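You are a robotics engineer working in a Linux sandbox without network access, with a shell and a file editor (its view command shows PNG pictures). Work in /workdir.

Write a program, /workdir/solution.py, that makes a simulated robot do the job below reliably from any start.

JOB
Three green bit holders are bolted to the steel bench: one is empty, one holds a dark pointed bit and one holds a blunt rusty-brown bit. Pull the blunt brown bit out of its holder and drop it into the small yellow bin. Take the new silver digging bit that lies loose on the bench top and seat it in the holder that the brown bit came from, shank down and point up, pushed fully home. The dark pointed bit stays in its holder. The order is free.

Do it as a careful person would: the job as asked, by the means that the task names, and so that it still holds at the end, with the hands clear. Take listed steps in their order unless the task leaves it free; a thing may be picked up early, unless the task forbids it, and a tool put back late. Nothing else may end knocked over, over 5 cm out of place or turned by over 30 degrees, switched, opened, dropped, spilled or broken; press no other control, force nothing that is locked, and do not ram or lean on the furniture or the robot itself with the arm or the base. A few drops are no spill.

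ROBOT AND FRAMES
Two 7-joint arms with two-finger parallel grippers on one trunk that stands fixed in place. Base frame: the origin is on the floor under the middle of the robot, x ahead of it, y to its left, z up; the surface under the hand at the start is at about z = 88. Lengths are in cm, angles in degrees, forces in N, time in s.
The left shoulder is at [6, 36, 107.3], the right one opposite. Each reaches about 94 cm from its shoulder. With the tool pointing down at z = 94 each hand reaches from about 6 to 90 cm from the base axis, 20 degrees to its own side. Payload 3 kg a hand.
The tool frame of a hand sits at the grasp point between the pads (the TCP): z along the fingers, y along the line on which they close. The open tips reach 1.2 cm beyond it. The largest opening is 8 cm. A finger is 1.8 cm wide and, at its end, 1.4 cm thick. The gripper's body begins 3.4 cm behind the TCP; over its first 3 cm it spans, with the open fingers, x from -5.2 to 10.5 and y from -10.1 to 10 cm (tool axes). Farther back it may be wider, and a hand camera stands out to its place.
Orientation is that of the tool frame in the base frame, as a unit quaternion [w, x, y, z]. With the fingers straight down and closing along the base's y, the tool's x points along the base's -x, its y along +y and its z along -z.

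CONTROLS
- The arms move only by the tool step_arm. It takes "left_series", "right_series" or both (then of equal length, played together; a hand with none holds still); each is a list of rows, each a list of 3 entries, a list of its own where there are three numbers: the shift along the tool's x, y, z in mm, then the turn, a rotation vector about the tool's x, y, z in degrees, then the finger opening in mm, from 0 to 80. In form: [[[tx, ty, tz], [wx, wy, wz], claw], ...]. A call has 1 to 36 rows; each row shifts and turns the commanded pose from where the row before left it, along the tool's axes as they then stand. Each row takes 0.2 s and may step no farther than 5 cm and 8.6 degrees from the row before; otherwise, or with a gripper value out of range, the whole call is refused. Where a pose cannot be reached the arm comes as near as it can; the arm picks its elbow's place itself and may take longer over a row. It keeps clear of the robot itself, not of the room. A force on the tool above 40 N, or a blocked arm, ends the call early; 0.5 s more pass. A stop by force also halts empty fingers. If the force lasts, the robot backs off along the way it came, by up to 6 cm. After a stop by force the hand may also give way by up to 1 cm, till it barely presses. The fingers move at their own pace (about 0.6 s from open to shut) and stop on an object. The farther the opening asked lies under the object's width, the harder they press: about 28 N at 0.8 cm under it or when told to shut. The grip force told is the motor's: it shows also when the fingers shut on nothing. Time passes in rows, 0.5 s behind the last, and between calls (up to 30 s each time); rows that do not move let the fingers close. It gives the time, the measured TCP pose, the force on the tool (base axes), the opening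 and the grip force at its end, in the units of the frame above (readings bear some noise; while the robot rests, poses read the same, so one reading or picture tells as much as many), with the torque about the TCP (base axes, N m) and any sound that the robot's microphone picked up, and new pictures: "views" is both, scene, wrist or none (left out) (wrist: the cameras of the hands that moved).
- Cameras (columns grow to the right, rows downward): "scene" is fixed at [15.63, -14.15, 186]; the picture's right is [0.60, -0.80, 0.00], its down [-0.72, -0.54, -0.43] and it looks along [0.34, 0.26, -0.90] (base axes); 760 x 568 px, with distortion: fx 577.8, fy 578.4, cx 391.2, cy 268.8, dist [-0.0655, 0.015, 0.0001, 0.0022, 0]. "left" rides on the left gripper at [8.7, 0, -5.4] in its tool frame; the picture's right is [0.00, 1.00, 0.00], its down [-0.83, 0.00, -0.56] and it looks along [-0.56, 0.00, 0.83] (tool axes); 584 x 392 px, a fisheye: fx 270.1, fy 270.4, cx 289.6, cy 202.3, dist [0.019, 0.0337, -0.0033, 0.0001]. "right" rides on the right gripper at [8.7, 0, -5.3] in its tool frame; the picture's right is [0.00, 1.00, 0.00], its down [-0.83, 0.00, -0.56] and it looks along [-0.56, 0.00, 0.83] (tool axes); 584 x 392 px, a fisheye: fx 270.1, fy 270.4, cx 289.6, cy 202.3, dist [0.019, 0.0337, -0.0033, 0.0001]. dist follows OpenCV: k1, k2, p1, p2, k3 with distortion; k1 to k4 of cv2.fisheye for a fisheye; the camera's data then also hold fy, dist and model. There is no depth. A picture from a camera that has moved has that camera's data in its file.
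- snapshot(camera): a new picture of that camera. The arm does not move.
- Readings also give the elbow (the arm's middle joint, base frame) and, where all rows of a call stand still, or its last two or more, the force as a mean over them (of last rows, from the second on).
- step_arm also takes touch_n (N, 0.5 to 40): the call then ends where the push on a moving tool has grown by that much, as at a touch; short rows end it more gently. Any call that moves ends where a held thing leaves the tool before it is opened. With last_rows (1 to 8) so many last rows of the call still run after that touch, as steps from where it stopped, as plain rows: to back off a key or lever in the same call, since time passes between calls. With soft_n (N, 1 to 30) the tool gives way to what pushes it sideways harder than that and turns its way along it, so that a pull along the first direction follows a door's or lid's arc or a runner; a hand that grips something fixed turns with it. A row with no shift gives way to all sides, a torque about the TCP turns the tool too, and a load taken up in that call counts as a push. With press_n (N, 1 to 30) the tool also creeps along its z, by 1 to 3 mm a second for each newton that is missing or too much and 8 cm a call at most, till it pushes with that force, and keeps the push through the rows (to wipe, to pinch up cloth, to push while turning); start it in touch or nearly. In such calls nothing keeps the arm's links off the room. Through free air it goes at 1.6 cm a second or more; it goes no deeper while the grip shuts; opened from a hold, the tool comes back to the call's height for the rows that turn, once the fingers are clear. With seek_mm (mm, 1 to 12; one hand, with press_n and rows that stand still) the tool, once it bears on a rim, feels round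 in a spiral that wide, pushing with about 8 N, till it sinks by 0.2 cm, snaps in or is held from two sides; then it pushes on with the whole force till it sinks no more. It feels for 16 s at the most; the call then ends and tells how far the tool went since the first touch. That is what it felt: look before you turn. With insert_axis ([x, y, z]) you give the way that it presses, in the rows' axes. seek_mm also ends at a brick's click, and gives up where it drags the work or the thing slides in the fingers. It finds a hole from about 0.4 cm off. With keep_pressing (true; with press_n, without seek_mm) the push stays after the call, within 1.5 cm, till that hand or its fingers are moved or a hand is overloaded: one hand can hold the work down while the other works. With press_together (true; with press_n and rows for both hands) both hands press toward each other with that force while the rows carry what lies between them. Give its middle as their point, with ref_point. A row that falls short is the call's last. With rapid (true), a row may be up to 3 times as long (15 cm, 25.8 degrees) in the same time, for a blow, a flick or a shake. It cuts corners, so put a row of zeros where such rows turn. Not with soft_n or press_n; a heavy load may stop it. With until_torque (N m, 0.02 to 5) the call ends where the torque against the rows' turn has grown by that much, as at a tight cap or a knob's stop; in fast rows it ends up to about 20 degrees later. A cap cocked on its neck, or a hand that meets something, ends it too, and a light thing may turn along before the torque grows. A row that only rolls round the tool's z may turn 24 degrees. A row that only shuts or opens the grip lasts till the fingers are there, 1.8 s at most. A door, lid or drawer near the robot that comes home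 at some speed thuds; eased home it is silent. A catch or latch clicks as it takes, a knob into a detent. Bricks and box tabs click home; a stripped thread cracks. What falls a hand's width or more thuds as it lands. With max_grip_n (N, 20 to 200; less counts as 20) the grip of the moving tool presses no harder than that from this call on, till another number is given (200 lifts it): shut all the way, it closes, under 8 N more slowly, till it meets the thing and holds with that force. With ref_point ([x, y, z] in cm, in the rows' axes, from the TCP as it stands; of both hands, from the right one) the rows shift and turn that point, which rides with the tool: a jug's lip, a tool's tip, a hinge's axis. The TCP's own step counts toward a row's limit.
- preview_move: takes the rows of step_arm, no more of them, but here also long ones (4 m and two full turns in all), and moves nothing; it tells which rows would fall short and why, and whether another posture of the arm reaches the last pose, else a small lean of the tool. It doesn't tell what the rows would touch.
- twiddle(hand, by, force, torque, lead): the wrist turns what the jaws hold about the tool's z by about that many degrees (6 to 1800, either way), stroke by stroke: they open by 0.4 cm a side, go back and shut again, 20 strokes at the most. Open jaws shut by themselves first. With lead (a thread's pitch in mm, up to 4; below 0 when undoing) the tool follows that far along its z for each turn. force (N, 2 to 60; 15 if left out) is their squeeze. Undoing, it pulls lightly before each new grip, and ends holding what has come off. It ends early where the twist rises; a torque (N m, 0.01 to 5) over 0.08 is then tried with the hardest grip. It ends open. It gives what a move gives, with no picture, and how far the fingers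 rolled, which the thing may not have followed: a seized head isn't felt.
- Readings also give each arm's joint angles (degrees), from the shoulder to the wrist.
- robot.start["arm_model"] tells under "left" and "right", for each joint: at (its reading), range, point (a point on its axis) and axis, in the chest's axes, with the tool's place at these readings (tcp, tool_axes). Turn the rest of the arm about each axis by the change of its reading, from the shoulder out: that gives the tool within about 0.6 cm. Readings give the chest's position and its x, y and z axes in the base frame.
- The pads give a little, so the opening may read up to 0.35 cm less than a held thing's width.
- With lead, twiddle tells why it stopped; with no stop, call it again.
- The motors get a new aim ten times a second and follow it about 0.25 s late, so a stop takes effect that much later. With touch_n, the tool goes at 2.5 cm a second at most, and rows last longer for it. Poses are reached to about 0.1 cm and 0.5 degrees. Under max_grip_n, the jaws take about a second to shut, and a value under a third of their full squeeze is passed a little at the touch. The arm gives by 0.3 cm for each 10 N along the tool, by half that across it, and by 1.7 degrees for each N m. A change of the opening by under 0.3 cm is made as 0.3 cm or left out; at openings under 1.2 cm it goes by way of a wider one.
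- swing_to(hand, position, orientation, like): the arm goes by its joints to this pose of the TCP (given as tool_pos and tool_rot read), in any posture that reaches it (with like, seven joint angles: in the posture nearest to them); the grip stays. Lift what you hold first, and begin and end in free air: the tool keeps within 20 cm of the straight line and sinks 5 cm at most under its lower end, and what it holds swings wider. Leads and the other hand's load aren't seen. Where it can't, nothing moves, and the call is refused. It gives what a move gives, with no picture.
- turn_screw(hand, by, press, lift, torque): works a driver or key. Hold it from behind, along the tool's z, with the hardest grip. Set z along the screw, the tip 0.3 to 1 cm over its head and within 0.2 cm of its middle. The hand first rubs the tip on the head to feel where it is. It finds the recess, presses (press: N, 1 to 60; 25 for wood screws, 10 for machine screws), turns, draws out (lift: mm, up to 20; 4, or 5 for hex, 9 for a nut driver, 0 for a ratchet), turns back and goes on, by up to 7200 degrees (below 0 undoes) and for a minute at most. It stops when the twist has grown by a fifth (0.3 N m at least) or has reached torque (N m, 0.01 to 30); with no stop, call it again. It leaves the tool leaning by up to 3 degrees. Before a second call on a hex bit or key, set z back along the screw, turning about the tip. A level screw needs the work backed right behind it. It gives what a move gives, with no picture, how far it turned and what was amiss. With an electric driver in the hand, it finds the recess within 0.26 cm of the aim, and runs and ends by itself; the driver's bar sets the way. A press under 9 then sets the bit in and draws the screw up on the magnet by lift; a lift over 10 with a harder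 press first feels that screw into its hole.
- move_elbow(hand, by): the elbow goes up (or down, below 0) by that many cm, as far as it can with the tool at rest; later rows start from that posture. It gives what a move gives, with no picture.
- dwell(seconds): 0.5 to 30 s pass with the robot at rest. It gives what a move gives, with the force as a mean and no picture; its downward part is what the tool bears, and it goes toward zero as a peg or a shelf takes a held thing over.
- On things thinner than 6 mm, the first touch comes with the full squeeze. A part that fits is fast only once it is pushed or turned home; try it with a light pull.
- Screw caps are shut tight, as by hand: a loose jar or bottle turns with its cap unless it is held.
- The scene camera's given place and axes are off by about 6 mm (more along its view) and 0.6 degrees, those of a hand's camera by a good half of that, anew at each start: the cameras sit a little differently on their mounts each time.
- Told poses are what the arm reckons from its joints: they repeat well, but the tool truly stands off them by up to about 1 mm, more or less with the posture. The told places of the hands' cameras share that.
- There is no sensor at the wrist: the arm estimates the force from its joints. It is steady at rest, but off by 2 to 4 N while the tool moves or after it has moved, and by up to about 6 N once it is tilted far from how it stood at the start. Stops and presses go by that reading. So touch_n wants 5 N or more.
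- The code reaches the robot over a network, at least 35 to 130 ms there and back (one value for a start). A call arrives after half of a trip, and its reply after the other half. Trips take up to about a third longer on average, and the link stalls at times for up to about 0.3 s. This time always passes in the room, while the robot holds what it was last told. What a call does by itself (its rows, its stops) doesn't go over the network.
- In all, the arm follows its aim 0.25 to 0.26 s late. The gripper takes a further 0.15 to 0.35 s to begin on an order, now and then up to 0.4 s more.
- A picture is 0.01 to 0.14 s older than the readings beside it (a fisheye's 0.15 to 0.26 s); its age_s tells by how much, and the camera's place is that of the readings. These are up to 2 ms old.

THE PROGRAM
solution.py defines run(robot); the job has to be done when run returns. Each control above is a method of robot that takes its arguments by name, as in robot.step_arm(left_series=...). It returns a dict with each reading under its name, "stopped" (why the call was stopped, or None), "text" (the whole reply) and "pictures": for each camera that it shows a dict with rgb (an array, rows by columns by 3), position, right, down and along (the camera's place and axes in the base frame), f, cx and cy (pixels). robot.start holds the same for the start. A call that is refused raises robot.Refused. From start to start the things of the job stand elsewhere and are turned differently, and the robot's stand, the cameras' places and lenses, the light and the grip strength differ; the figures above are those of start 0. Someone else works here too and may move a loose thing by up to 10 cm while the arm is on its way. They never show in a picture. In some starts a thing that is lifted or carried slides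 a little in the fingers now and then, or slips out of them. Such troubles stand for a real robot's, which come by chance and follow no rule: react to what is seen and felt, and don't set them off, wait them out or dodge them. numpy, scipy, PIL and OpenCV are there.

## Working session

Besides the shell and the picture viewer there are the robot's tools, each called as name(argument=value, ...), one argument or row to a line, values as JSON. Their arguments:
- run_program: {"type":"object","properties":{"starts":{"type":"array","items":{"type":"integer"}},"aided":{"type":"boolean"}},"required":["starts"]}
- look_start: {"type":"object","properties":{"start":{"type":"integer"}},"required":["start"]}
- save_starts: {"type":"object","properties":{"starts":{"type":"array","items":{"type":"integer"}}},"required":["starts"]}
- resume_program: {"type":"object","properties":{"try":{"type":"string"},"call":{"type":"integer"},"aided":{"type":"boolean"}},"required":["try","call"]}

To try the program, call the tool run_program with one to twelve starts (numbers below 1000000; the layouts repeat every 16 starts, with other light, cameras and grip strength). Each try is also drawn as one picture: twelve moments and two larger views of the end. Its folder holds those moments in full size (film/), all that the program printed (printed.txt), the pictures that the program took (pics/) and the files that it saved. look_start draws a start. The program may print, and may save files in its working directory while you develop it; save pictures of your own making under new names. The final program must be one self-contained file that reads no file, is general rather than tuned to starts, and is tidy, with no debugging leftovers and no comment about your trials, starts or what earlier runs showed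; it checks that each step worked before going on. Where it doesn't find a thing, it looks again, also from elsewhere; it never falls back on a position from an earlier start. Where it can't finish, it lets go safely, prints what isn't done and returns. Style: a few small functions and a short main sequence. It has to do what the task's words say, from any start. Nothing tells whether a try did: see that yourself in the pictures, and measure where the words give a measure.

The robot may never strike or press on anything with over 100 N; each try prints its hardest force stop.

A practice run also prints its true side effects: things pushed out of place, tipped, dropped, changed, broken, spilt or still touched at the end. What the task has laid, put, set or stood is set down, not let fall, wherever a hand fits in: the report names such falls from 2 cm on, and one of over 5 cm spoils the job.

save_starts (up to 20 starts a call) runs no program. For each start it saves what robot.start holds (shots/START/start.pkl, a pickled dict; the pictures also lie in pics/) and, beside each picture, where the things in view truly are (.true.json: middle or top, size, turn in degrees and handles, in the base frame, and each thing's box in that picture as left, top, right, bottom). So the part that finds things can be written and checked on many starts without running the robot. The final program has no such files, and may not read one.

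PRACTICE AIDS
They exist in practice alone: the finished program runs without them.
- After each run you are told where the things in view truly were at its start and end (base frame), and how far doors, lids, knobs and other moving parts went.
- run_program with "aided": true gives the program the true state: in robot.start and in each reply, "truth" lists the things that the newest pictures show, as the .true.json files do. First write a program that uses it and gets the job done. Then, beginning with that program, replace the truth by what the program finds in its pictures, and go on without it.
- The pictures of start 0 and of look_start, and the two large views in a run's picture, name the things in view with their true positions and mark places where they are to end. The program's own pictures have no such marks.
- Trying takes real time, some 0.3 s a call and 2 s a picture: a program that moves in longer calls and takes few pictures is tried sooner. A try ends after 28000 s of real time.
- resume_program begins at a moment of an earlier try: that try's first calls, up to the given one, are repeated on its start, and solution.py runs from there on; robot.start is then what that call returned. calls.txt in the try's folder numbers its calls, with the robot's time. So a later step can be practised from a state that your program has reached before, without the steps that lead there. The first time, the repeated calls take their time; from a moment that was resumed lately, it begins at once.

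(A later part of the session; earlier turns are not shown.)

run_program(
  starts=[901233,912356,923478,934503,945673,956714,967843,978912,989005,999998],
)

```text
start 901233: the program ran to its end; ended at 194 s after 107 calls; force stops 0; side effects: none; picture: runs/027_start901233/film.png
truly, at the start (base frame, cm): first bit holder middle [33.0, 2.0, 90.4], turned 90.0 degrees; blunt digging bit middle [33.0, 2.0, 92.4], turned 90.0 degrees; swarf bin middle [79.6, 3.0, 91.7], turned 48.0 degrees; new digging bit middle [54.0, -18.9, 89.6], turned -180.0 degrees; rivet press crank middle [45.0, -31.9, 110.3], turned to 0.0 degrees (shut 0.0, open 1130.0); rivet press ram middle [45.0, -37.0, 98.0], slid to 0.0 (shut 0.0, open 2.6); hub bearing middle [69.0, -43.0, 93.3], slid to 0.0 (shut 0.0, open 1.5); third tooth nut middle [52.0, 17.0, 94.0], turned to 45.0 degrees (shut -1080.0, open 60.0); joining pin middle [71.0, -25.0, 90.9], slid to 0.0 (shut 0.0, open 1.0); idler hub middle [69.0, -43.0, 90.2], turned 90.0 degrees; joining link middle [71.0, -25.0, 89.8], turned 90.0 degrees; second tooth nut middle [52.0, 5.0, 94.0], turned to 45.0 degrees (shut -1080.0, open 60.0); arbor press ram middle [52.0, -69.0, 114.2], slid to -0.0 (shut 0.0, open 7.0); first tooth nut middle [52.0, -7.0, 94.0], turned to 45.0 degrees (shut -1080.0, open 60.0); part-worn digging bit middle [33.0, 10.5, 93.0], turned 90.0 degrees; headed boom pin middle [34.0, -15.0, 95.7], slid to 0.0 (shut 0.0, open 1.2)
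truly, at the end (base frame, cm): first bit holder middle [33.0, 2.0, 90.4], turned 90.0 degrees; blunt digging bit middle [75.3, 2.8, 89.9], turned 37.0 degrees; swarf bin middle [79.3, 3.2, 91.7], turned 48.0 degrees; new digging bit middle [33.0, 2.0, 93.3], turned 90.0 degrees; rivet press crank middle [45.0, -31.9, 110.3], turned to 0.0 degrees (shut 0.0, open 1130.0); arbor press lever middle [44.4, -63.2, 134.4], turned to -0.0 degrees (shut 0.0, open 110.0); rivet press ram middle [45.0, -37.0, 98.0], slid to 0.0 (shut 0.0, open 2.6); headed boom pin middle [34.0, -15.0, 95.7], slid to 0.0 (shut 0.0, open 1.2)
truly, parts that move: rivet press crank turns from 0 (shut) to 1130 (open) degrees: 0 at the start, 0 to 0 on the way, 0 at the end; rivet press ram slides from 0 (shut) to 26 (open) mm: 0 at the start, 0 to 0 on the way, 0 at the end; hub bearing slides from 0 (shut) to 15 (open) mm: 0 at the start, 0 to 0 on the way, 0 at the end; third tooth nut turns from -1080 (shut) to 60 (open) degrees: 45 at the start, 45 to 45 on the way, 45 at the end; joining pin slides from 0 (shut) to 10 (open) mm: 0 at the start, 0 to 0 on the way, 0 at the end; second tooth nut turns from -1080 (shut) to 60 (open) degrees: 45 at the start, 45 to 45 on the way, 45 at the end; arbor press ram slides from 0 (shut) to 70 (open) mm: -0 at the start, -0 to -0 on the way, -0 at the end; first tooth nut turns from -1080 (shut) to 60 (open) degrees: 45 at the start, 45 to 45 on the way, 45 at the end
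Done.

start 912356: the program ran to its end; ended at 203 s after 110 calls; force stops 0; side effects: none; picture: runs/027_start912356/film.png
truly, at the start (base frame, cm): first bit holder middle [33.0, 7.0, 90.4], turned 90.0 degrees; blunt digging bit middle [33.0, 7.0, 92.4], turned 90.0 degrees; swarf bin middle [68.0, -2.1, 91.7], turned 165.0 degrees; new digging bit middle [54.0, -13.9, 89.6], turned -180.0 degrees; rivet press crank middle [45.0, -26.9, 110.3], turned to 0.0 degrees (shut 0.0, open 1130.0); rivet press ram middle [45.0, -32.0, 98.0], slid to 0.0 (shut 0.0, open 2.6); third tooth nut middle [52.0, 22.0, 94.0], turned to 45.0 degrees (shut -1080.0, open 60.0); hub bearing middle [69.0, -38.0, 93.3], slid to 0.0 (shut 0.0, open 1.5); second tooth nut middle [52.0, 10.0, 94.0], turned to 45.0 degrees (shut -1080.0, open 60.0); arbor press lever middle [44.4, -58.2, 134.4], turned to -0.0 degrees (shut 0.0, open 110.0); idler hub middle [69.0, -38.0, 90.2], turned 90.0 degrees; joining pin middle [71.0, -20.0, 90.9], slid to 0.0 (shut 0.0, open 1.0); arbor press ram middle [52.0, -64.0, 114.2], slid to -0.0 (shut 0.0, open 7.0); joining link middle [71.0, -20.0, 89.8], turned 90.0 degrees; part-worn digging bit middle [33.0, 15.5, 93.0], turned 90.0 degrees; first tooth nut middle [52.0, -2.0, 94.0], turned to 45.0 degrees (shut -1080.0, open 60.0)
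truly, at the end (base frame, cm): first bit holder middle [33.0, 7.0, 90.4], turned 90.0 degrees; blunt digging bit middle [67.4, -2.9, 91.6], turned 57.0 degrees; swarf bin middle [68.0, -2.1, 91.7], turned 165.0 degrees; new digging bit middle [33.0, 7.0, 93.3], turned 90.0 degrees; arbor press lever middle [44.4, -58.2, 134.4], turned to -0.0 degrees (shut 0.0, open 110.0); rivet press crank middle [45.0, -26.9, 110.3], turned to 0.0 degrees (shut 0.0, open 1130.0); rivet press ram middle [45.0, -32.0, 98.0], slid to 0.0 (shut 0.0, open 2.6); arbor press ram middle [52.0, -64.0, 114.2], slid to -0.0 (shut 0.0, open 7.0)
truly, parts that move: rivet press crank turns from 0 (shut) to 1130 (open) degrees: 0 at the start, 0 to 0 on the way, 0 at the end; rivet press ram slides from 0 (shut) to 26 (open) mm: 0 at the start, 0 to 0 on the way, 0 at the end; third tooth nut turns from -1080 (shut) to 60 (open) degrees: 45 at the start, 45 to 45 on the way, 45 at the end; hub bearing slides from 0 (shut) to 15 (open) mm: 0 at the start, 0 to 0 on the way, 0 at the end; second tooth nut turns from -1080 (shut) to 60 (open) degrees: 45 at the start, 45 to 45 on the way, 45 at the end; arbor press lever turns from 0 (shut) to 110 (open) degrees: -0 at the start, -0 to -0 on the way, -0 at the end; joining pin slides from 0 (shut) to 10 (open) mm: 0 at the start, 0 to 0 on the way, 0 at the end; arbor press ram slides from 0 (shut) to 70 (open) mm: -0 at the start, -0 to -0 on the way, -0 at the end
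Done.

start 923478: the program ran to its end; ended at 199 s after 110 calls; force stops 0; side effects: none; picture: runs/027_start923478/film.png
truly, at the start (base frame, cm): first bit holder middle [38.0, 7.0, 90.4], turned 90.0 degrees; blunt digging bit middle [38.0, 7.0, 92.4], turned 90.0 degrees; swarf bin middle [81.7, 20.1, 91.7], turned 72.0 degrees; new digging bit middle [59.0, -13.9, 89.6], turned -180.0 degrees; rivet press crank middle [50.0, -26.9, 110.3], turned to 0.0 degrees (shut 0.0, open 1130.0); third tooth nut middle [57.0, 22.0, 94.0], turned to 45.0 degrees (shut -1080.0, open 60.0); rivet press ram middle [50.0, -32.0, 98.0], slid to 0.0 (shut 0.0, open 2.6); part-worn digging bit middle [38.0, 15.5, 93.0], turned 90.0 degrees; second tooth nut middle [57.0, 10.0, 94.0], turned to 45.0 degrees (shut -1080.0, open 60.0); hub bearing middle [74.0, -38.0, 93.3], slid to 0.0 (shut 0.0, open 1.5); joining pin middle [76.0, -20.0, 90.9], slid to 0.0 (shut 0.0, open 1.0); joining link middle [76.0, -20.0, 89.8], turned 90.0 degrees; first tooth nut middle [57.0, -2.0, 94.0], turned to 45.0 degrees (shut -1080.0, open 60.0); idler hub middle [74.0, -38.0, 90.2], turned 90.0 degrees; new spark plug middle [63.0, 40.0, 90.8], turned 90.0 degrees; headed boom pin middle [39.0, -10.0, 95.7], slid to 0.0 (shut 0.0, open 1.2)
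truly, at the end (base frame, cm): first bit holder middle [38.0, 7.0, 90.4], turned 90.0 degrees; blunt digging bit middle [82.1, 20.1, 91.6], turned 80.0 degrees; swarf bin middle [81.7, 20.1, 91.7], turned 72.0 degrees; new digging bit middle [38.1, 7.0, 93.3], turned 90.0 degrees; arbor press lever middle [49.4, -58.2, 134.4], turned to -0.0 degrees (shut 0.0, open 110.0); rivet press crank middle [50.0, -26.9, 110.3], turned to 0.0 degrees (shut 0.0, open 1130.0); rivet press ram middle [50.0, -32.0, 98.0], slid to 0.0 (shut 0.0, open 2.6); arbor press ram middle [57.0, -64.0, 114.2], slid to -0.0 (shut 0.0, open 7.0)
truly, parts that move: rivet press crank turns from 0 (shut) to 1130 (open) degrees: 0 at the start, 0 to 0 on the way, 0 at the end; third tooth nut turns from -1080 (shut) to 60 (open) degrees: 45 at the start, 45 to 45 on the way, 45 at the end; rivet press ram slides from 0 (shut) to 26 (open) mm: 0 at the start, 0 to 0 on the way, 0 at the end; second tooth nut turns from -1080 (shut) to 60 (open) degrees: 45 at the start, 45 to 45 on the way, 45 at the end; hub bearing slides from 0 (shut) to 15 (open) mm: 0 at the start, 0 to 0 on the way, 0 at the end; joining pin slides from 0 (shut) to 10 (open) mm: 0 at the start, 0 to 0 on the way, 0 at the end; first tooth nut turns from -1080 (shut) to 60 (open) degrees: 45 at the start, 45 to 45 on the way, 45 at the end; headed boom pin slides from 0 (shut) to 12 (open) mm: 0 at the start, 0 to 0 on the way, 0 at the end
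Done.

start 934503: the program ran to its end; ended at 202 s after 110 calls; force stops 0; side effects: none; picture: runs/027_start934503/film.png
truly, at the start (base frame, cm): first bit holder middle [38.0, 7.0, 90.4], turned 90.0 degrees; blunt digging bit middle [38.0, 7.0, 92.4], turned 90.0 degrees; swarf bin middle [83.5, 15.9, 91.7], turned -100.0 degrees; new digging bit middle [59.0, -13.9, 89.6], turned -180.0 degrees; rivet press crank middle [50.0, -26.9, 110.3], turned to 0.0 degrees (shut 0.0, open 1130.0); rivet press ram middle [50.0, -32.0, 98.0], slid to 0.0 (shut 0.0, open 2.6); third tooth nut middle [57.0, 22.0, 94.0], turned to 45.0 degrees (shut -1080.0, open 60.0); first tooth nut middle [57.0, -2.0, 94.0], turned to 45.0 degrees (shut -1080.0, open 60.0); headed boom pin middle [39.0, -10.0, 95.7], slid to 0.0 (shut 0.0, open 1.2); hub bearing middle [74.0, -38.0, 93.3], slid to 0.0 (shut 0.0, open 1.5); joining pin middle [76.0, -20.0, 90.9], slid to 0.0 (shut 0.0, open 1.0); part-worn digging bit middle [38.0, 15.5, 93.0], turned 90.0 degrees; joining link middle [76.0, -20.0, 89.8], turned 90.0 degrees; arbor press lever middle [49.4, -58.2, 134.4], turned to -0.0 degrees (shut 0.0, open 110.0); second tooth nut middle [57.0, 10.0, 94.0], turned to 45.0 degrees (shut -1080.0, open 60.0); idler hub middle [74.0, -38.0, 90.2], turned 90.0 degrees
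truly, at the end (base frame, cm): first bit holder middle [38.0, 7.0, 90.4], turned 90.0 degrees; blunt digging bit middle [81.7, 16.6, 89.9], turned 78.0 degrees; swarf bin middle [83.3, 16.0, 91.7], turned -100.0 degrees; new digging bit middle [38.0, 7.0, 93.3], turned 90.0 degrees; arbor press lever middle [49.4, -58.2, 134.4], turned to -0.0 degrees (shut 0.0, open 110.0); rivet press crank middle [50.0, -26.9, 110.3], turned to 0.0 degrees (shut 0.0, open 1130.0); rivet press ram middle [50.0, -32.0, 98.0], slid to 0.0 (shut 0.0, open 2.6); arbor press ram middle [57.0, -64.0, 114.2], slid to -0.0 (shut 0.0, open 7.0)
truly, parts that move: rivet press crank turns from 0 (shut) to 1130 (open) degrees: 0 at the start, 0 to 0 on the way, 0 at the end; rivet press ram slides from 0 (shut) to 26 (open) mm: 0 at the start, 0 to 0 on the way, 0 at the end; third tooth nut turns from -1080 (shut) to 60 (open) degrees: 45 at the start, 45 to 45 on the way, 45 at the end; first tooth nut turns from -1080 (shut) to 60 (open) degrees: 45 at the start, 45 to 45 on the way, 45 at the end; headed boom pin slides from 0 (shut) to 12 (open) mm: 0 at the start, 0 to 0 on the way, 0 at the end; hub bearing slides from 0 (shut) to 15 (open) mm: 0 at the start, 0 to 0 on the way, 0 at the end; joining pin slides from 0 (shut) to 10 (open) mm: 0 at the start, 0 to 0 on the way, 0 at the end; arbor press lever turns from 0 (shut) to 110 (open) degrees: -0 at the start, -0 to -0 on the way, -0 at the end
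Done.

start 945673: the program ran to its end; ended at 193 s after 110 calls; force stops 0; side effects: none; picture: runs/027_start945673/film.png
truly, at the start (base frame, cm): first bit holder middle [33.0, 7.0, 90.4], turned 90.0 degrees; blunt digging bit middle [33.0, 7.0, 92.4], turned 90.0 degrees; swarf bin middle [69.2, 11.6, 91.7], turned 116.0 degrees; new digging bit middle [54.0, -13.9, 89.6], turned -180.0 degrees; rivet press crank middle [45.0, -26.9, 110.3], turned to 0.0 degrees (shut 0.0, open 1130.0); third tooth nut middle [52.0, 22.0, 94.0], turned to 45.0 degrees (shut -1080.0, open 60.0); new spark plug middle [58.0, 40.0, 90.8], turned 90.0 degrees; first tooth nut middle [52.0, -2.0, 94.0], turned to 45.0 degrees (shut -1080.0, open 60.0); second tooth nut middle [52.0, 10.0, 94.0], turned to 45.0 degrees (shut -1080.0, open 60.0); headed boom pin middle [34.0, -10.0, 95.7], slid to 0.0 (shut 0.0, open 1.2); new oil filter middle [71.0, 47.0, 92.4], turned 90.0 degrees; joining pin middle [71.0, -20.0, 90.9], slid to 0.0 (shut 0.0, open 1.0); joining link middle [71.0, -20.0, 89.8], turned 90.0 degrees; part-worn digging bit middle [33.0, 15.5, 93.0], turned 90.0 degrees; used oil filter middle [55.0, 62.5, 98.9], turned 90.0 degrees; hub bearing middle [69.0, -38.0, 93.3], slid to 0.0 (shut 0.0, open 1.5)
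truly, at the end (base frame, cm): first bit holder middle [33.0, 7.0, 90.4], turned 90.0 degrees; blunt digging bit middle [68.7, 11.6, 91.6], turned 69.0 degrees; swarf bin middle [69.2, 11.6, 91.7], turned 116.0 degrees; new digging bit middle [33.0, 7.0, 93.3], turned 90.0 degrees; arbor press lever middle [44.4, -58.2, 134.4], turned to -0.0 degrees (shut 0.0, open 110.0); rivet press crank middle [45.0, -26.9, 110.3], turned to 0.0 degrees (shut 0.0, open 1130.0); arbor press ram middle [52.0, -64.0, 114.2], slid to -0.0 (shut 0.0, open 7.0)
truly, parts that move: rivet press crank turns from 0 (shut) to 1130 (open) degrees: 0 at the start, 0 to 0 on the way, 0 at the end; third tooth nut turns from -1080 (shut) to 60 (open) degrees: 45 at the start, 45 to 45 on the way, 45 at the end; first tooth nut turns from -1080 (shut) to 60 (open) degrees: 45 at the start, 45 to 45 on the way, 45 at the end; second tooth nut turns from -1080 (shut) to 60 (open) degrees: 45 at the start, 45 to 45 on the way, 45 at the end; headed boom pin slides from 0 (shut) to 12 (open) mm: 0 at the start, 0 to 0 on the way, 0 at the end; joining pin slides from 0 (shut) to 10 (open) mm: 0 at the start, 0 to 0 on the way, 0 at the end; hub bearing slides from 0 (shut) to 15 (open) mm: 0 at the start, 0 to 0 on the way, 0 at the end; bench engine starter handle slides from 0 (shut) to 600 (open) mm: -0 at the start, -0 to -0 on the way, -0 at the end
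Done.

start 956714: the program ran to its end; ended at 204 s after 107 calls; force stops 0; side effects: none; picture: runs/027_start956714/film.png
truly, at the start (base frame, cm): first bit holder middle [33.0, 2.0, 90.4], turned 90.0 degrees; blunt digging bit middle [33.0, 2.0, 92.4], turned 90.0 degrees; swarf bin middle [76.5, 3.7, 91.7], turned 15.0 degrees; new digging bit middle [54.0, -18.9, 89.6], turned -180.0 degrees; rivet press crank middle [45.0, -31.9, 110.3], turned to 0.0 degrees (shut 0.0, open 1130.0); rivet press ram middle [45.0, -37.0, 98.0], slid to 0.0 (shut 0.0, open 2.6); third tooth nut middle [52.0, 17.0, 94.0], turned to 45.0 degrees (shut -1080.0, open 60.0); second tooth nut middle [52.0, 5.0, 94.0], turned to 45.0 degrees (shut -1080.0, open 60.0); arbor press lever middle [44.4, -63.2, 134.4], turned to -0.0 degrees (shut 0.0, open 110.0); new spark plug middle [58.0, 35.0, 90.8], turned 90.0 degrees; headed boom pin middle [34.0, -15.0, 95.7], slid to 0.0 (shut 0.0, open 1.2); first tooth nut middle [52.0, -7.0, 94.0], turned to 45.0 degrees (shut -1080.0, open 60.0); part-worn digging bit middle [33.0, 10.5, 93.0], turned 90.0 degrees; new oil filter middle [71.0, 42.0, 92.4], turned 90.0 degrees; hub bearing middle [69.0, -43.0, 93.3], slid to 0.0 (shut 0.0, open 1.5); joining pin middle [71.0, -25.0, 90.9], slid to 0.0 (shut 0.0, open 1.0)
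truly, at the end (base frame, cm): first bit holder middle [33.0, 2.0, 90.4], turned 90.0 degrees; blunt digging bit middle [76.9, 3.7, 91.6], turned 65.0 degrees; swarf bin middle [76.5, 3.7, 91.7], turned 14.0 degrees; new digging bit middle [33.0, 2.0, 93.3], turned 90.0 degrees; rivet press crank middle [45.0, -31.9, 110.3], turned to 0.0 degrees (shut 0.0, open 1130.0); arbor press lever middle [44.4, -63.2, 134.4], turned to -0.0 degrees (shut 0.0, open 110.0); rivet press ram middle [45.0, -37.0, 98.0], slid to 0.0 (shut 0.0, open 2.6); headed boom pin middle [34.0, -15.0, 95.7], slid to 0.0 (shut 0.0, open 1.2)
truly, parts that move: rivet press crank turns from 0 (shut) to 1130 (open) degrees: 0 at the start, 0 to 0 on the way, 0 at the end; rivet press ram slides from 0 (shut) to 26 (open) mm: 0 at the start, 0 to 0 on the way, 0 at the end; third tooth nut turns from -1080 (shut) to 60 (open) degrees: 45 at the start, 45 to 45 on the way, 45 at the end; second tooth nut turns from -1080 (shut) to 60 (open) degrees: 45 at the start, 45 to 45 on the way, 45 at the end; arbor press lever turns from 0 (shut) to 110 (open) degrees: -0 at the start, -0 to -0 on the way, -0 at the end; headed boom pin slides from 0 (shut) to 12 (open) mm: 0 at the start, 0 to 0 on the way, 0 at the end; first tooth nut turns from -1080 (shut) to 60 (open) degrees: 45 at the start, 45 to 45 on the way, 45 at the end; hub bearing slides from 0 (shut) to 15 (open) mm: 0 at the start, 0 to 0 on the way, 0 at the end
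Done.

start 967843: the program ran to its end; ended at 198 s after 107 calls; force stops 0; side effects: none; picture: runs/027_start967843/film.png
truly, at the start (base frame, cm): first bit holder middle [38.0, 7.0, 90.4], turned 90.0 degrees; blunt digging bit middle [38.0, 7.0, 92.4], turned 90.0 degrees; swarf bin middle [81.8, -4.4, 91.7], turned 162.0 degrees; new digging bit middle [59.0, -13.9, 89.6], turned -180.0 degrees; rivet press crank middle [50.0, -26.9, 110.3], turned to 0.0 degrees (shut 0.0, open 1130.0); third tooth nut middle [57.0, 22.0, 94.0], turned to 45.0 degrees (shut -1080.0, open 60.0); second tooth nut middle [57.0, 10.0, 94.0], turned to 45.0 degrees (shut -1080.0, open 60.0); new spark plug middle [63.0, 40.0, 90.8], turned 90.0 degrees; hub bearing middle [74.0, -38.0, 93.3], slid to 0.0 (shut 0.0, open 1.5); arbor press lever middle [49.4, -58.2, 134.4], turned to -0.0 degrees (shut 0.0, open 110.0); new oil filter middle [76.0, 47.0, 92.4], turned 90.0 degrees; arbor press ram middle [57.0, -64.0, 114.2], slid to -0.0 (shut 0.0, open 7.0); idler hub middle [74.0, -38.0, 90.2], turned 90.0 degrees; joining pin middle [76.0, -20.0, 90.9], slid to 0.0 (shut 0.0, open 1.0); part-worn digging bit middle [38.0, 15.5, 93.0], turned 90.0 degrees; joining link middle [76.0, -20.0, 89.8], turned 90.0 degrees
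truly, at the end (base frame, cm): first bit holder middle [38.0, 7.0, 90.4], turned 90.0 degrees; blunt digging bit middle [82.1, -1.1, 89.9], turned -139.0 degrees; swarf bin middle [81.2, -4.2, 91.7], turned 163.0 degrees; new digging bit middle [38.0, 7.0, 93.3], turned 90.0 degrees; arbor press lever middle [49.4, -58.2, 134.4], turned to -0.0 degrees (shut 0.0, open 110.0); rivet press crank middle [50.0, -26.9, 110.3], turned to 0.0 degrees (shut 0.0, open 1130.0); arbor press ram middle [57.0, -64.0, 114.2], slid to -0.0 (shut 0.0, open 7.0)
truly, parts that move: rivet press crank turns from 0 (shut) to 1130 (open) degrees: 0 at the start, 0 to 0 on the way, 0 at the end; third tooth nut turns from -1080 (shut) to 60 (open) degrees: 45 at the start, 45 to 45 on the way, 45 at the end; second tooth nut turns from -1080 (shut) to 60 (open) degrees: 45 at the start, 45 to 45 on the way, 45 at the end; hub bearing slides from 0 (shut) to 15 (open) mm: 0 at the start, 0 to 0 on the way, 0 at the end; arbor press lever turns from 0 (shut) to 110 (open) degrees: -0 at the start, -0 to -0 on the way, -0 at the end; arbor press ram slides from 0 (shut) to 70 (open) mm: -0 at the start, -0 to -0 on the way, -0 at the end; joining pin slides from 0 (shut) to 10 (open) mm: 0 at the start, 0 to 0 on the way, 0 at the end; first tooth nut turns from -1080 (shut) to 60 (open) degrees: 45 at the start, 45 to 45 on the way, 45 at the end
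Done.

start 978912: the program ran to its end; ended at 199 s after 107 calls; force stops 0; side effects: none; picture: runs/027_start978912/film.png
truly, at the start (base frame, cm): first bit holder middle [33.0, 7.0, 90.4], turned 90.0 degrees; blunt digging bit middle [33.0, 7.0, 92.4], turned 90.0 degrees; swarf bin middle [64.7, 21.2, 91.7], turned 171.0 degrees; new digging bit middle [54.0, -13.9, 89.6], turned -180.0 degrees; rivet press crank middle [45.0, -26.9, 110.3], turned to 0.0 degrees (shut 0.0, open 1130.0); headed boom pin middle [34.0, -10.0, 95.7], slid to 0.0 (shut 0.0, open 1.2); first tooth nut middle [52.0, -2.0, 94.0], turned to 45.0 degrees (shut -1080.0, open 60.0); third tooth nut middle [52.0, 22.0, 94.0], turned to 45.0 degrees (shut -1080.0, open 60.0); rivet press ram middle [45.0, -32.0, 98.0], slid to 0.0 (shut 0.0, open 2.6); second tooth nut middle [52.0, 10.0, 94.0], turned to 45.0 degrees (shut -1080.0, open 60.0); new spark plug middle [58.0, 40.0, 90.8], turned 90.0 degrees; part-worn digging bit middle [33.0, 15.5, 93.0], turned 90.0 degrees; joining pin middle [71.0, -20.0, 90.9], slid to 0.0 (shut 0.0, open 1.0); joining link middle [71.0, -20.0, 89.8], turned 90.0 degrees; new oil filter middle [71.0, 47.0, 92.4], turned 90.0 degrees; used oil filter middle [55.0, 62.5, 98.9], turned 90.0 degrees
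truly, at the end (base frame, cm): first bit holder middle [33.0, 7.0, 90.4], turned 90.0 degrees; blunt digging bit middle [64.0, 20.5, 91.6], turned 76.0 degrees; swarf bin middle [64.7, 21.2, 91.7], turned 171.0 degrees; new digging bit middle [33.0, 7.0, 93.3], turned 90.0 degrees; arbor press lever middle [44.4, -58.2, 134.4], turned to -0.0 degrees (shut 0.0, open 110.0); rivet press crank middle [45.0, -26.9, 110.3], turned to 0.0 degrees (shut 0.0, open 1130.0); rivet press ram middle [45.0, -32.0, 98.0], slid to 0.0 (shut 0.0, open 2.6); arbor press ram middle [52.0, -64.0, 114.2], slid to -0.0 (shut 0.0, open 7.0)
truly, parts that move: rivet press crank turns from 0 (shut) to 1130 (open) degrees: 0 at the start, 0 to 0 on the way, 0 at the end; headed boom pin slides from 0 (shut) to 12 (open) mm: 0 at the start, 0 to 0 on the way, 0 at the end; first tooth nut turns from -1080 (shut) to 60 (open) degrees: 45 at the start, 45 to 45 on the way, 45 at the end; third tooth nut turns from -1080 (shut) to 60 (open) degrees: 45 at the start, 45 to 45 on the way, 45 at the end; rivet press ram slides from 0 (shut) to 26 (open) mm: 0 at the start, 0 to 0 on the way, 0 at the end; second tooth nut turns from -1080 (shut) to 60 (open) degrees: 45 at the start, 45 to 45 on the way, 45 at the end; joining pin slides from 0 (shut) to 10 (open) mm: 0 at the start, 0 to 0 on the way, 0 at the end; arbor press lever turns from 0 (shut) to 110 (open) degrees: -0 at the start, -0 to -0 on the way, -0 at the end
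Done.

start 989005: the program ran to its end; ended at 194 s after 107 calls; force stops 0; side effects: none; picture: runs/027_start989005/film.png
truly, at the start (base frame, cm): first bit holder middle [38.0, 7.0, 90.4], turned 90.0 degrees; blunt digging bit middle [38.0, 7.0, 92.4], turned 90.0 degrees; swarf bin middle [69.5, 6.8, 91.7], turned 179.0 degrees; new digging bit middle [59.0, -13.9, 89.6], turned -180.0 degrees; rivet press crank middle [50.0, -26.9, 110.3], turned to 0.0 degrees (shut 0.0, open 1130.0); rivet press ram middle [50.0, -32.0, 98.0], slid to 0.0 (shut 0.0, open 2.6); headed boom pin middle [39.0, -10.0, 95.7], slid to 0.0 (shut 0.0, open 1.2); first tooth nut middle [57.0, -2.0, 94.0], turned to 45.0 degrees (shut -1080.0, open 60.0); third tooth nut middle [57.0, 22.0, 94.0], turned to 45.0 degrees (shut -1080.0, open 60.0); second tooth nut middle [57.0, 10.0, 94.0], turned to 45.0 degrees (shut -1080.0, open 60.0); joining pin middle [76.0, -20.0, 90.9], slid to 0.0 (shut 0.0, open 1.0); joining link middle [76.0, -20.0, 89.8], turned 90.0 degrees; part-worn digging bit middle [38.0, 15.5, 93.0], turned 90.0 degrees; hub bearing middle [74.0, -38.0, 93.3], slid to 0.0 (shut 0.0, open 1.5); new spark plug middle [63.0, 40.0, 90.8], turned 90.0 degrees; idler hub middle [74.0, -38.0, 90.2], turned 90.0 degrees
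truly, at the end (base frame, cm): first bit holder middle [38.0, 7.0, 90.4], turned 90.0 degrees; blunt digging bit middle [68.9, 5.9, 91.6], turned 64.0 degrees; swarf bin middle [69.5, 6.8, 91.7], turned 179.0 degrees; new digging bit middle [38.0, 7.0, 93.3], turned 90.0 degrees; arbor press lever middle [49.4, -58.2, 134.4], turned to -0.0 degrees (shut 0.0, open 110.0); rivet press crank middle [50.0, -26.9, 110.3], turned to 0.0 degrees (shut 0.0, open 1130.0); rivet press ram middle [50.0, -32.0, 98.0], slid to 0.0 (shut 0.0, open 2.6); arbor press ram middle [57.0, -64.0, 114.2], slid to -0.0 (shut 0.0, open 7.0)
truly, parts that move: rivet press crank turns from 0 (shut) to 1130 (open) degrees: 0 at the start, 0 to 0 on the way, 0 at the end; rivet press ram slides from 0 (shut) to 26 (open) mm: 0 at the start, 0 to 0 on the way, 0 at the end; headed boom pin slides from 0 (shut) to 12 (open) mm: 0 at the start, 0 to 0 on the way, 0 at the end; first tooth nut turns from -1080 (shut) to 60 (open) degrees: 45 at the start, 45 to 45 on the way, 45 at the end; third tooth nut turns from -1080 (shut) to 60 (open) degrees: 45 at the start, 45 to 45 on the way, 45 at the end; second tooth nut turns from -1080 (shut) to 60 (open) degrees: 45 at the start, 45 to 45 on the way, 45 at the end; joining pin slides from 0 (shut) to 10 (open) mm: 0 at the start, 0 to 0 on the way, 0 at the end; hub bearing slides from 0 (shut) to 15 (open) mm: 0 at the start, 0 to 0 on the way, 0 at the end
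Done.

start 999998: the program ran to its end; ended at 196 s after 107 calls; force stops 0; side effects: none; picture: runs/027_start999998/film.png
truly, at the start (base frame, cm): first bit holder middle [43.0, 7.0, 90.4], turned 90.0 degrees; blunt digging bit middle [43.0, 7.0, 92.4], turned 90.0 degrees; swarf bin middle [87.2, -5.8, 91.7], turned -71.0 degrees; new digging bit middle [64.0, -13.9, 89.6], turned -180.0 degrees; rivet press crank middle [55.0, -26.9, 110.3], turned to 0.0 degrees (shut 0.0, open 1130.0); rivet press ram middle [55.0, -32.0, 98.0], slid to 0.0 (shut 0.0, open 2.6); third tooth nut middle [62.0, 22.0, 94.0], turned to 45.0 degrees (shut -1080.0, open 60.0); second tooth nut middle [62.0, 10.0, 94.0], turned to 45.0 degrees (shut -1080.0, open 60.0); part-worn digging bit middle [43.0, 15.5, 93.0], turned 90.0 degrees; arbor press lever middle [54.4, -58.2, 134.4], turned to -0.0 degrees (shut 0.0, open 110.0); arbor press ram middle [62.0, -64.0, 114.2], slid to -0.0 (shut 0.0, open 7.0); hub bearing middle [79.0, -38.0, 93.3], slid to 0.0 (shut 0.0, open 1.5); headed boom pin middle [44.0, -10.0, 95.7], slid to 0.0 (shut 0.0, open 1.2); first tooth nut middle [62.0, -2.0, 94.0], turned to 45.0 degrees (shut -1080.0, open 60.0); idler hub middle [79.0, -38.0, 90.2], turned 90.0 degrees; joining pin middle [81.0, -20.0, 90.9], slid to 0.0 (shut 0.0, open 1.0)
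truly, at the end (base frame, cm): first bit holder middle [43.0, 7.0, 90.4], turned 90.0 degrees; blunt digging bit middle [85.9, -4.6, 90.0], turned 67.0 degrees; swarf bin middle [87.5, -5.4, 91.7], turned -69.0 degrees; new digging bit middle [43.0, 7.0, 93.3], turned 90.0 degrees; arbor press lever middle [54.4, -58.2, 134.4], turned to -0.0 degrees (shut 0.0, open 110.0); rivet press crank middle [55.0, -26.9, 110.3], turned to 0.0 degrees (shut 0.0, open 1130.0); rivet press ram middle [55.0, -32.0, 98.0], slid to 0.0 (shut 0.0, open 2.6)
truly, parts that move: rivet press crank turns from 0 (shut) to 1130 (open) degrees: 0 at the start, 0 to 0 on the way, 0 at the end; rivet press ram slides from 0 (shut) to 26 (open) mm: 0 at the start, 0 to 0 on the way, 0 at the end; third tooth nut turns from -1080 (shut) to 60 (open) degrees: 45 at the start, 45 to 45 on the way, 45 at the end; second tooth nut turns from -1080 (shut) to 60 (open) degrees: 45 at the start, 45 to 45 on the way, 45 at the end; arbor press lever turns from 0 (shut) to 110 (open) degrees: -0 at the start, -0 to -0 on the way, -0 at the end; arbor press ram slides from 0 (shut) to 70 (open) mm: -0 at the start, -0 to -0 on the way, -0 at the end; hub bearing slides from 0 (shut) to 15 (open) mm: 0 at the start, 0 to 0 on the way, 0 at the end; headed boom pin slides from 0 (shut) to 12 (open) mm: 0 at the start, 0 to 0 on the way, 0 at the end
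Done.
```

View /workdir/runs/027_start999998/film.png

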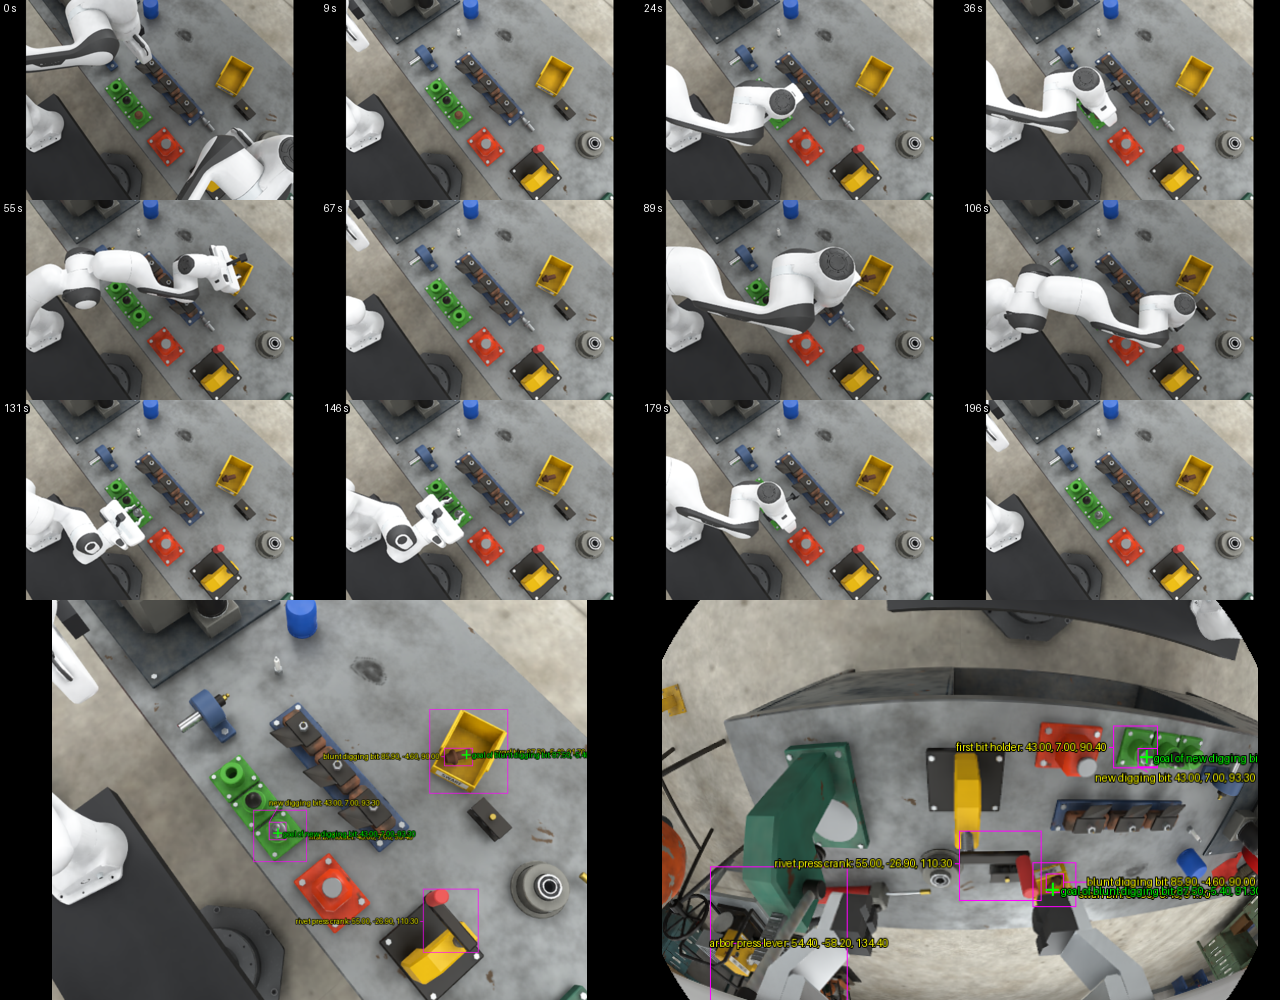

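```bash
cd /workdir && cmp solution.py runs/027_start999998/solution.py && cmp solution.py runs/022_start600000/solution.py && echo same; cat runs/02[237]_start*/printed.txt | sort | uniq -c
```

```text
same
     34 Done.
```

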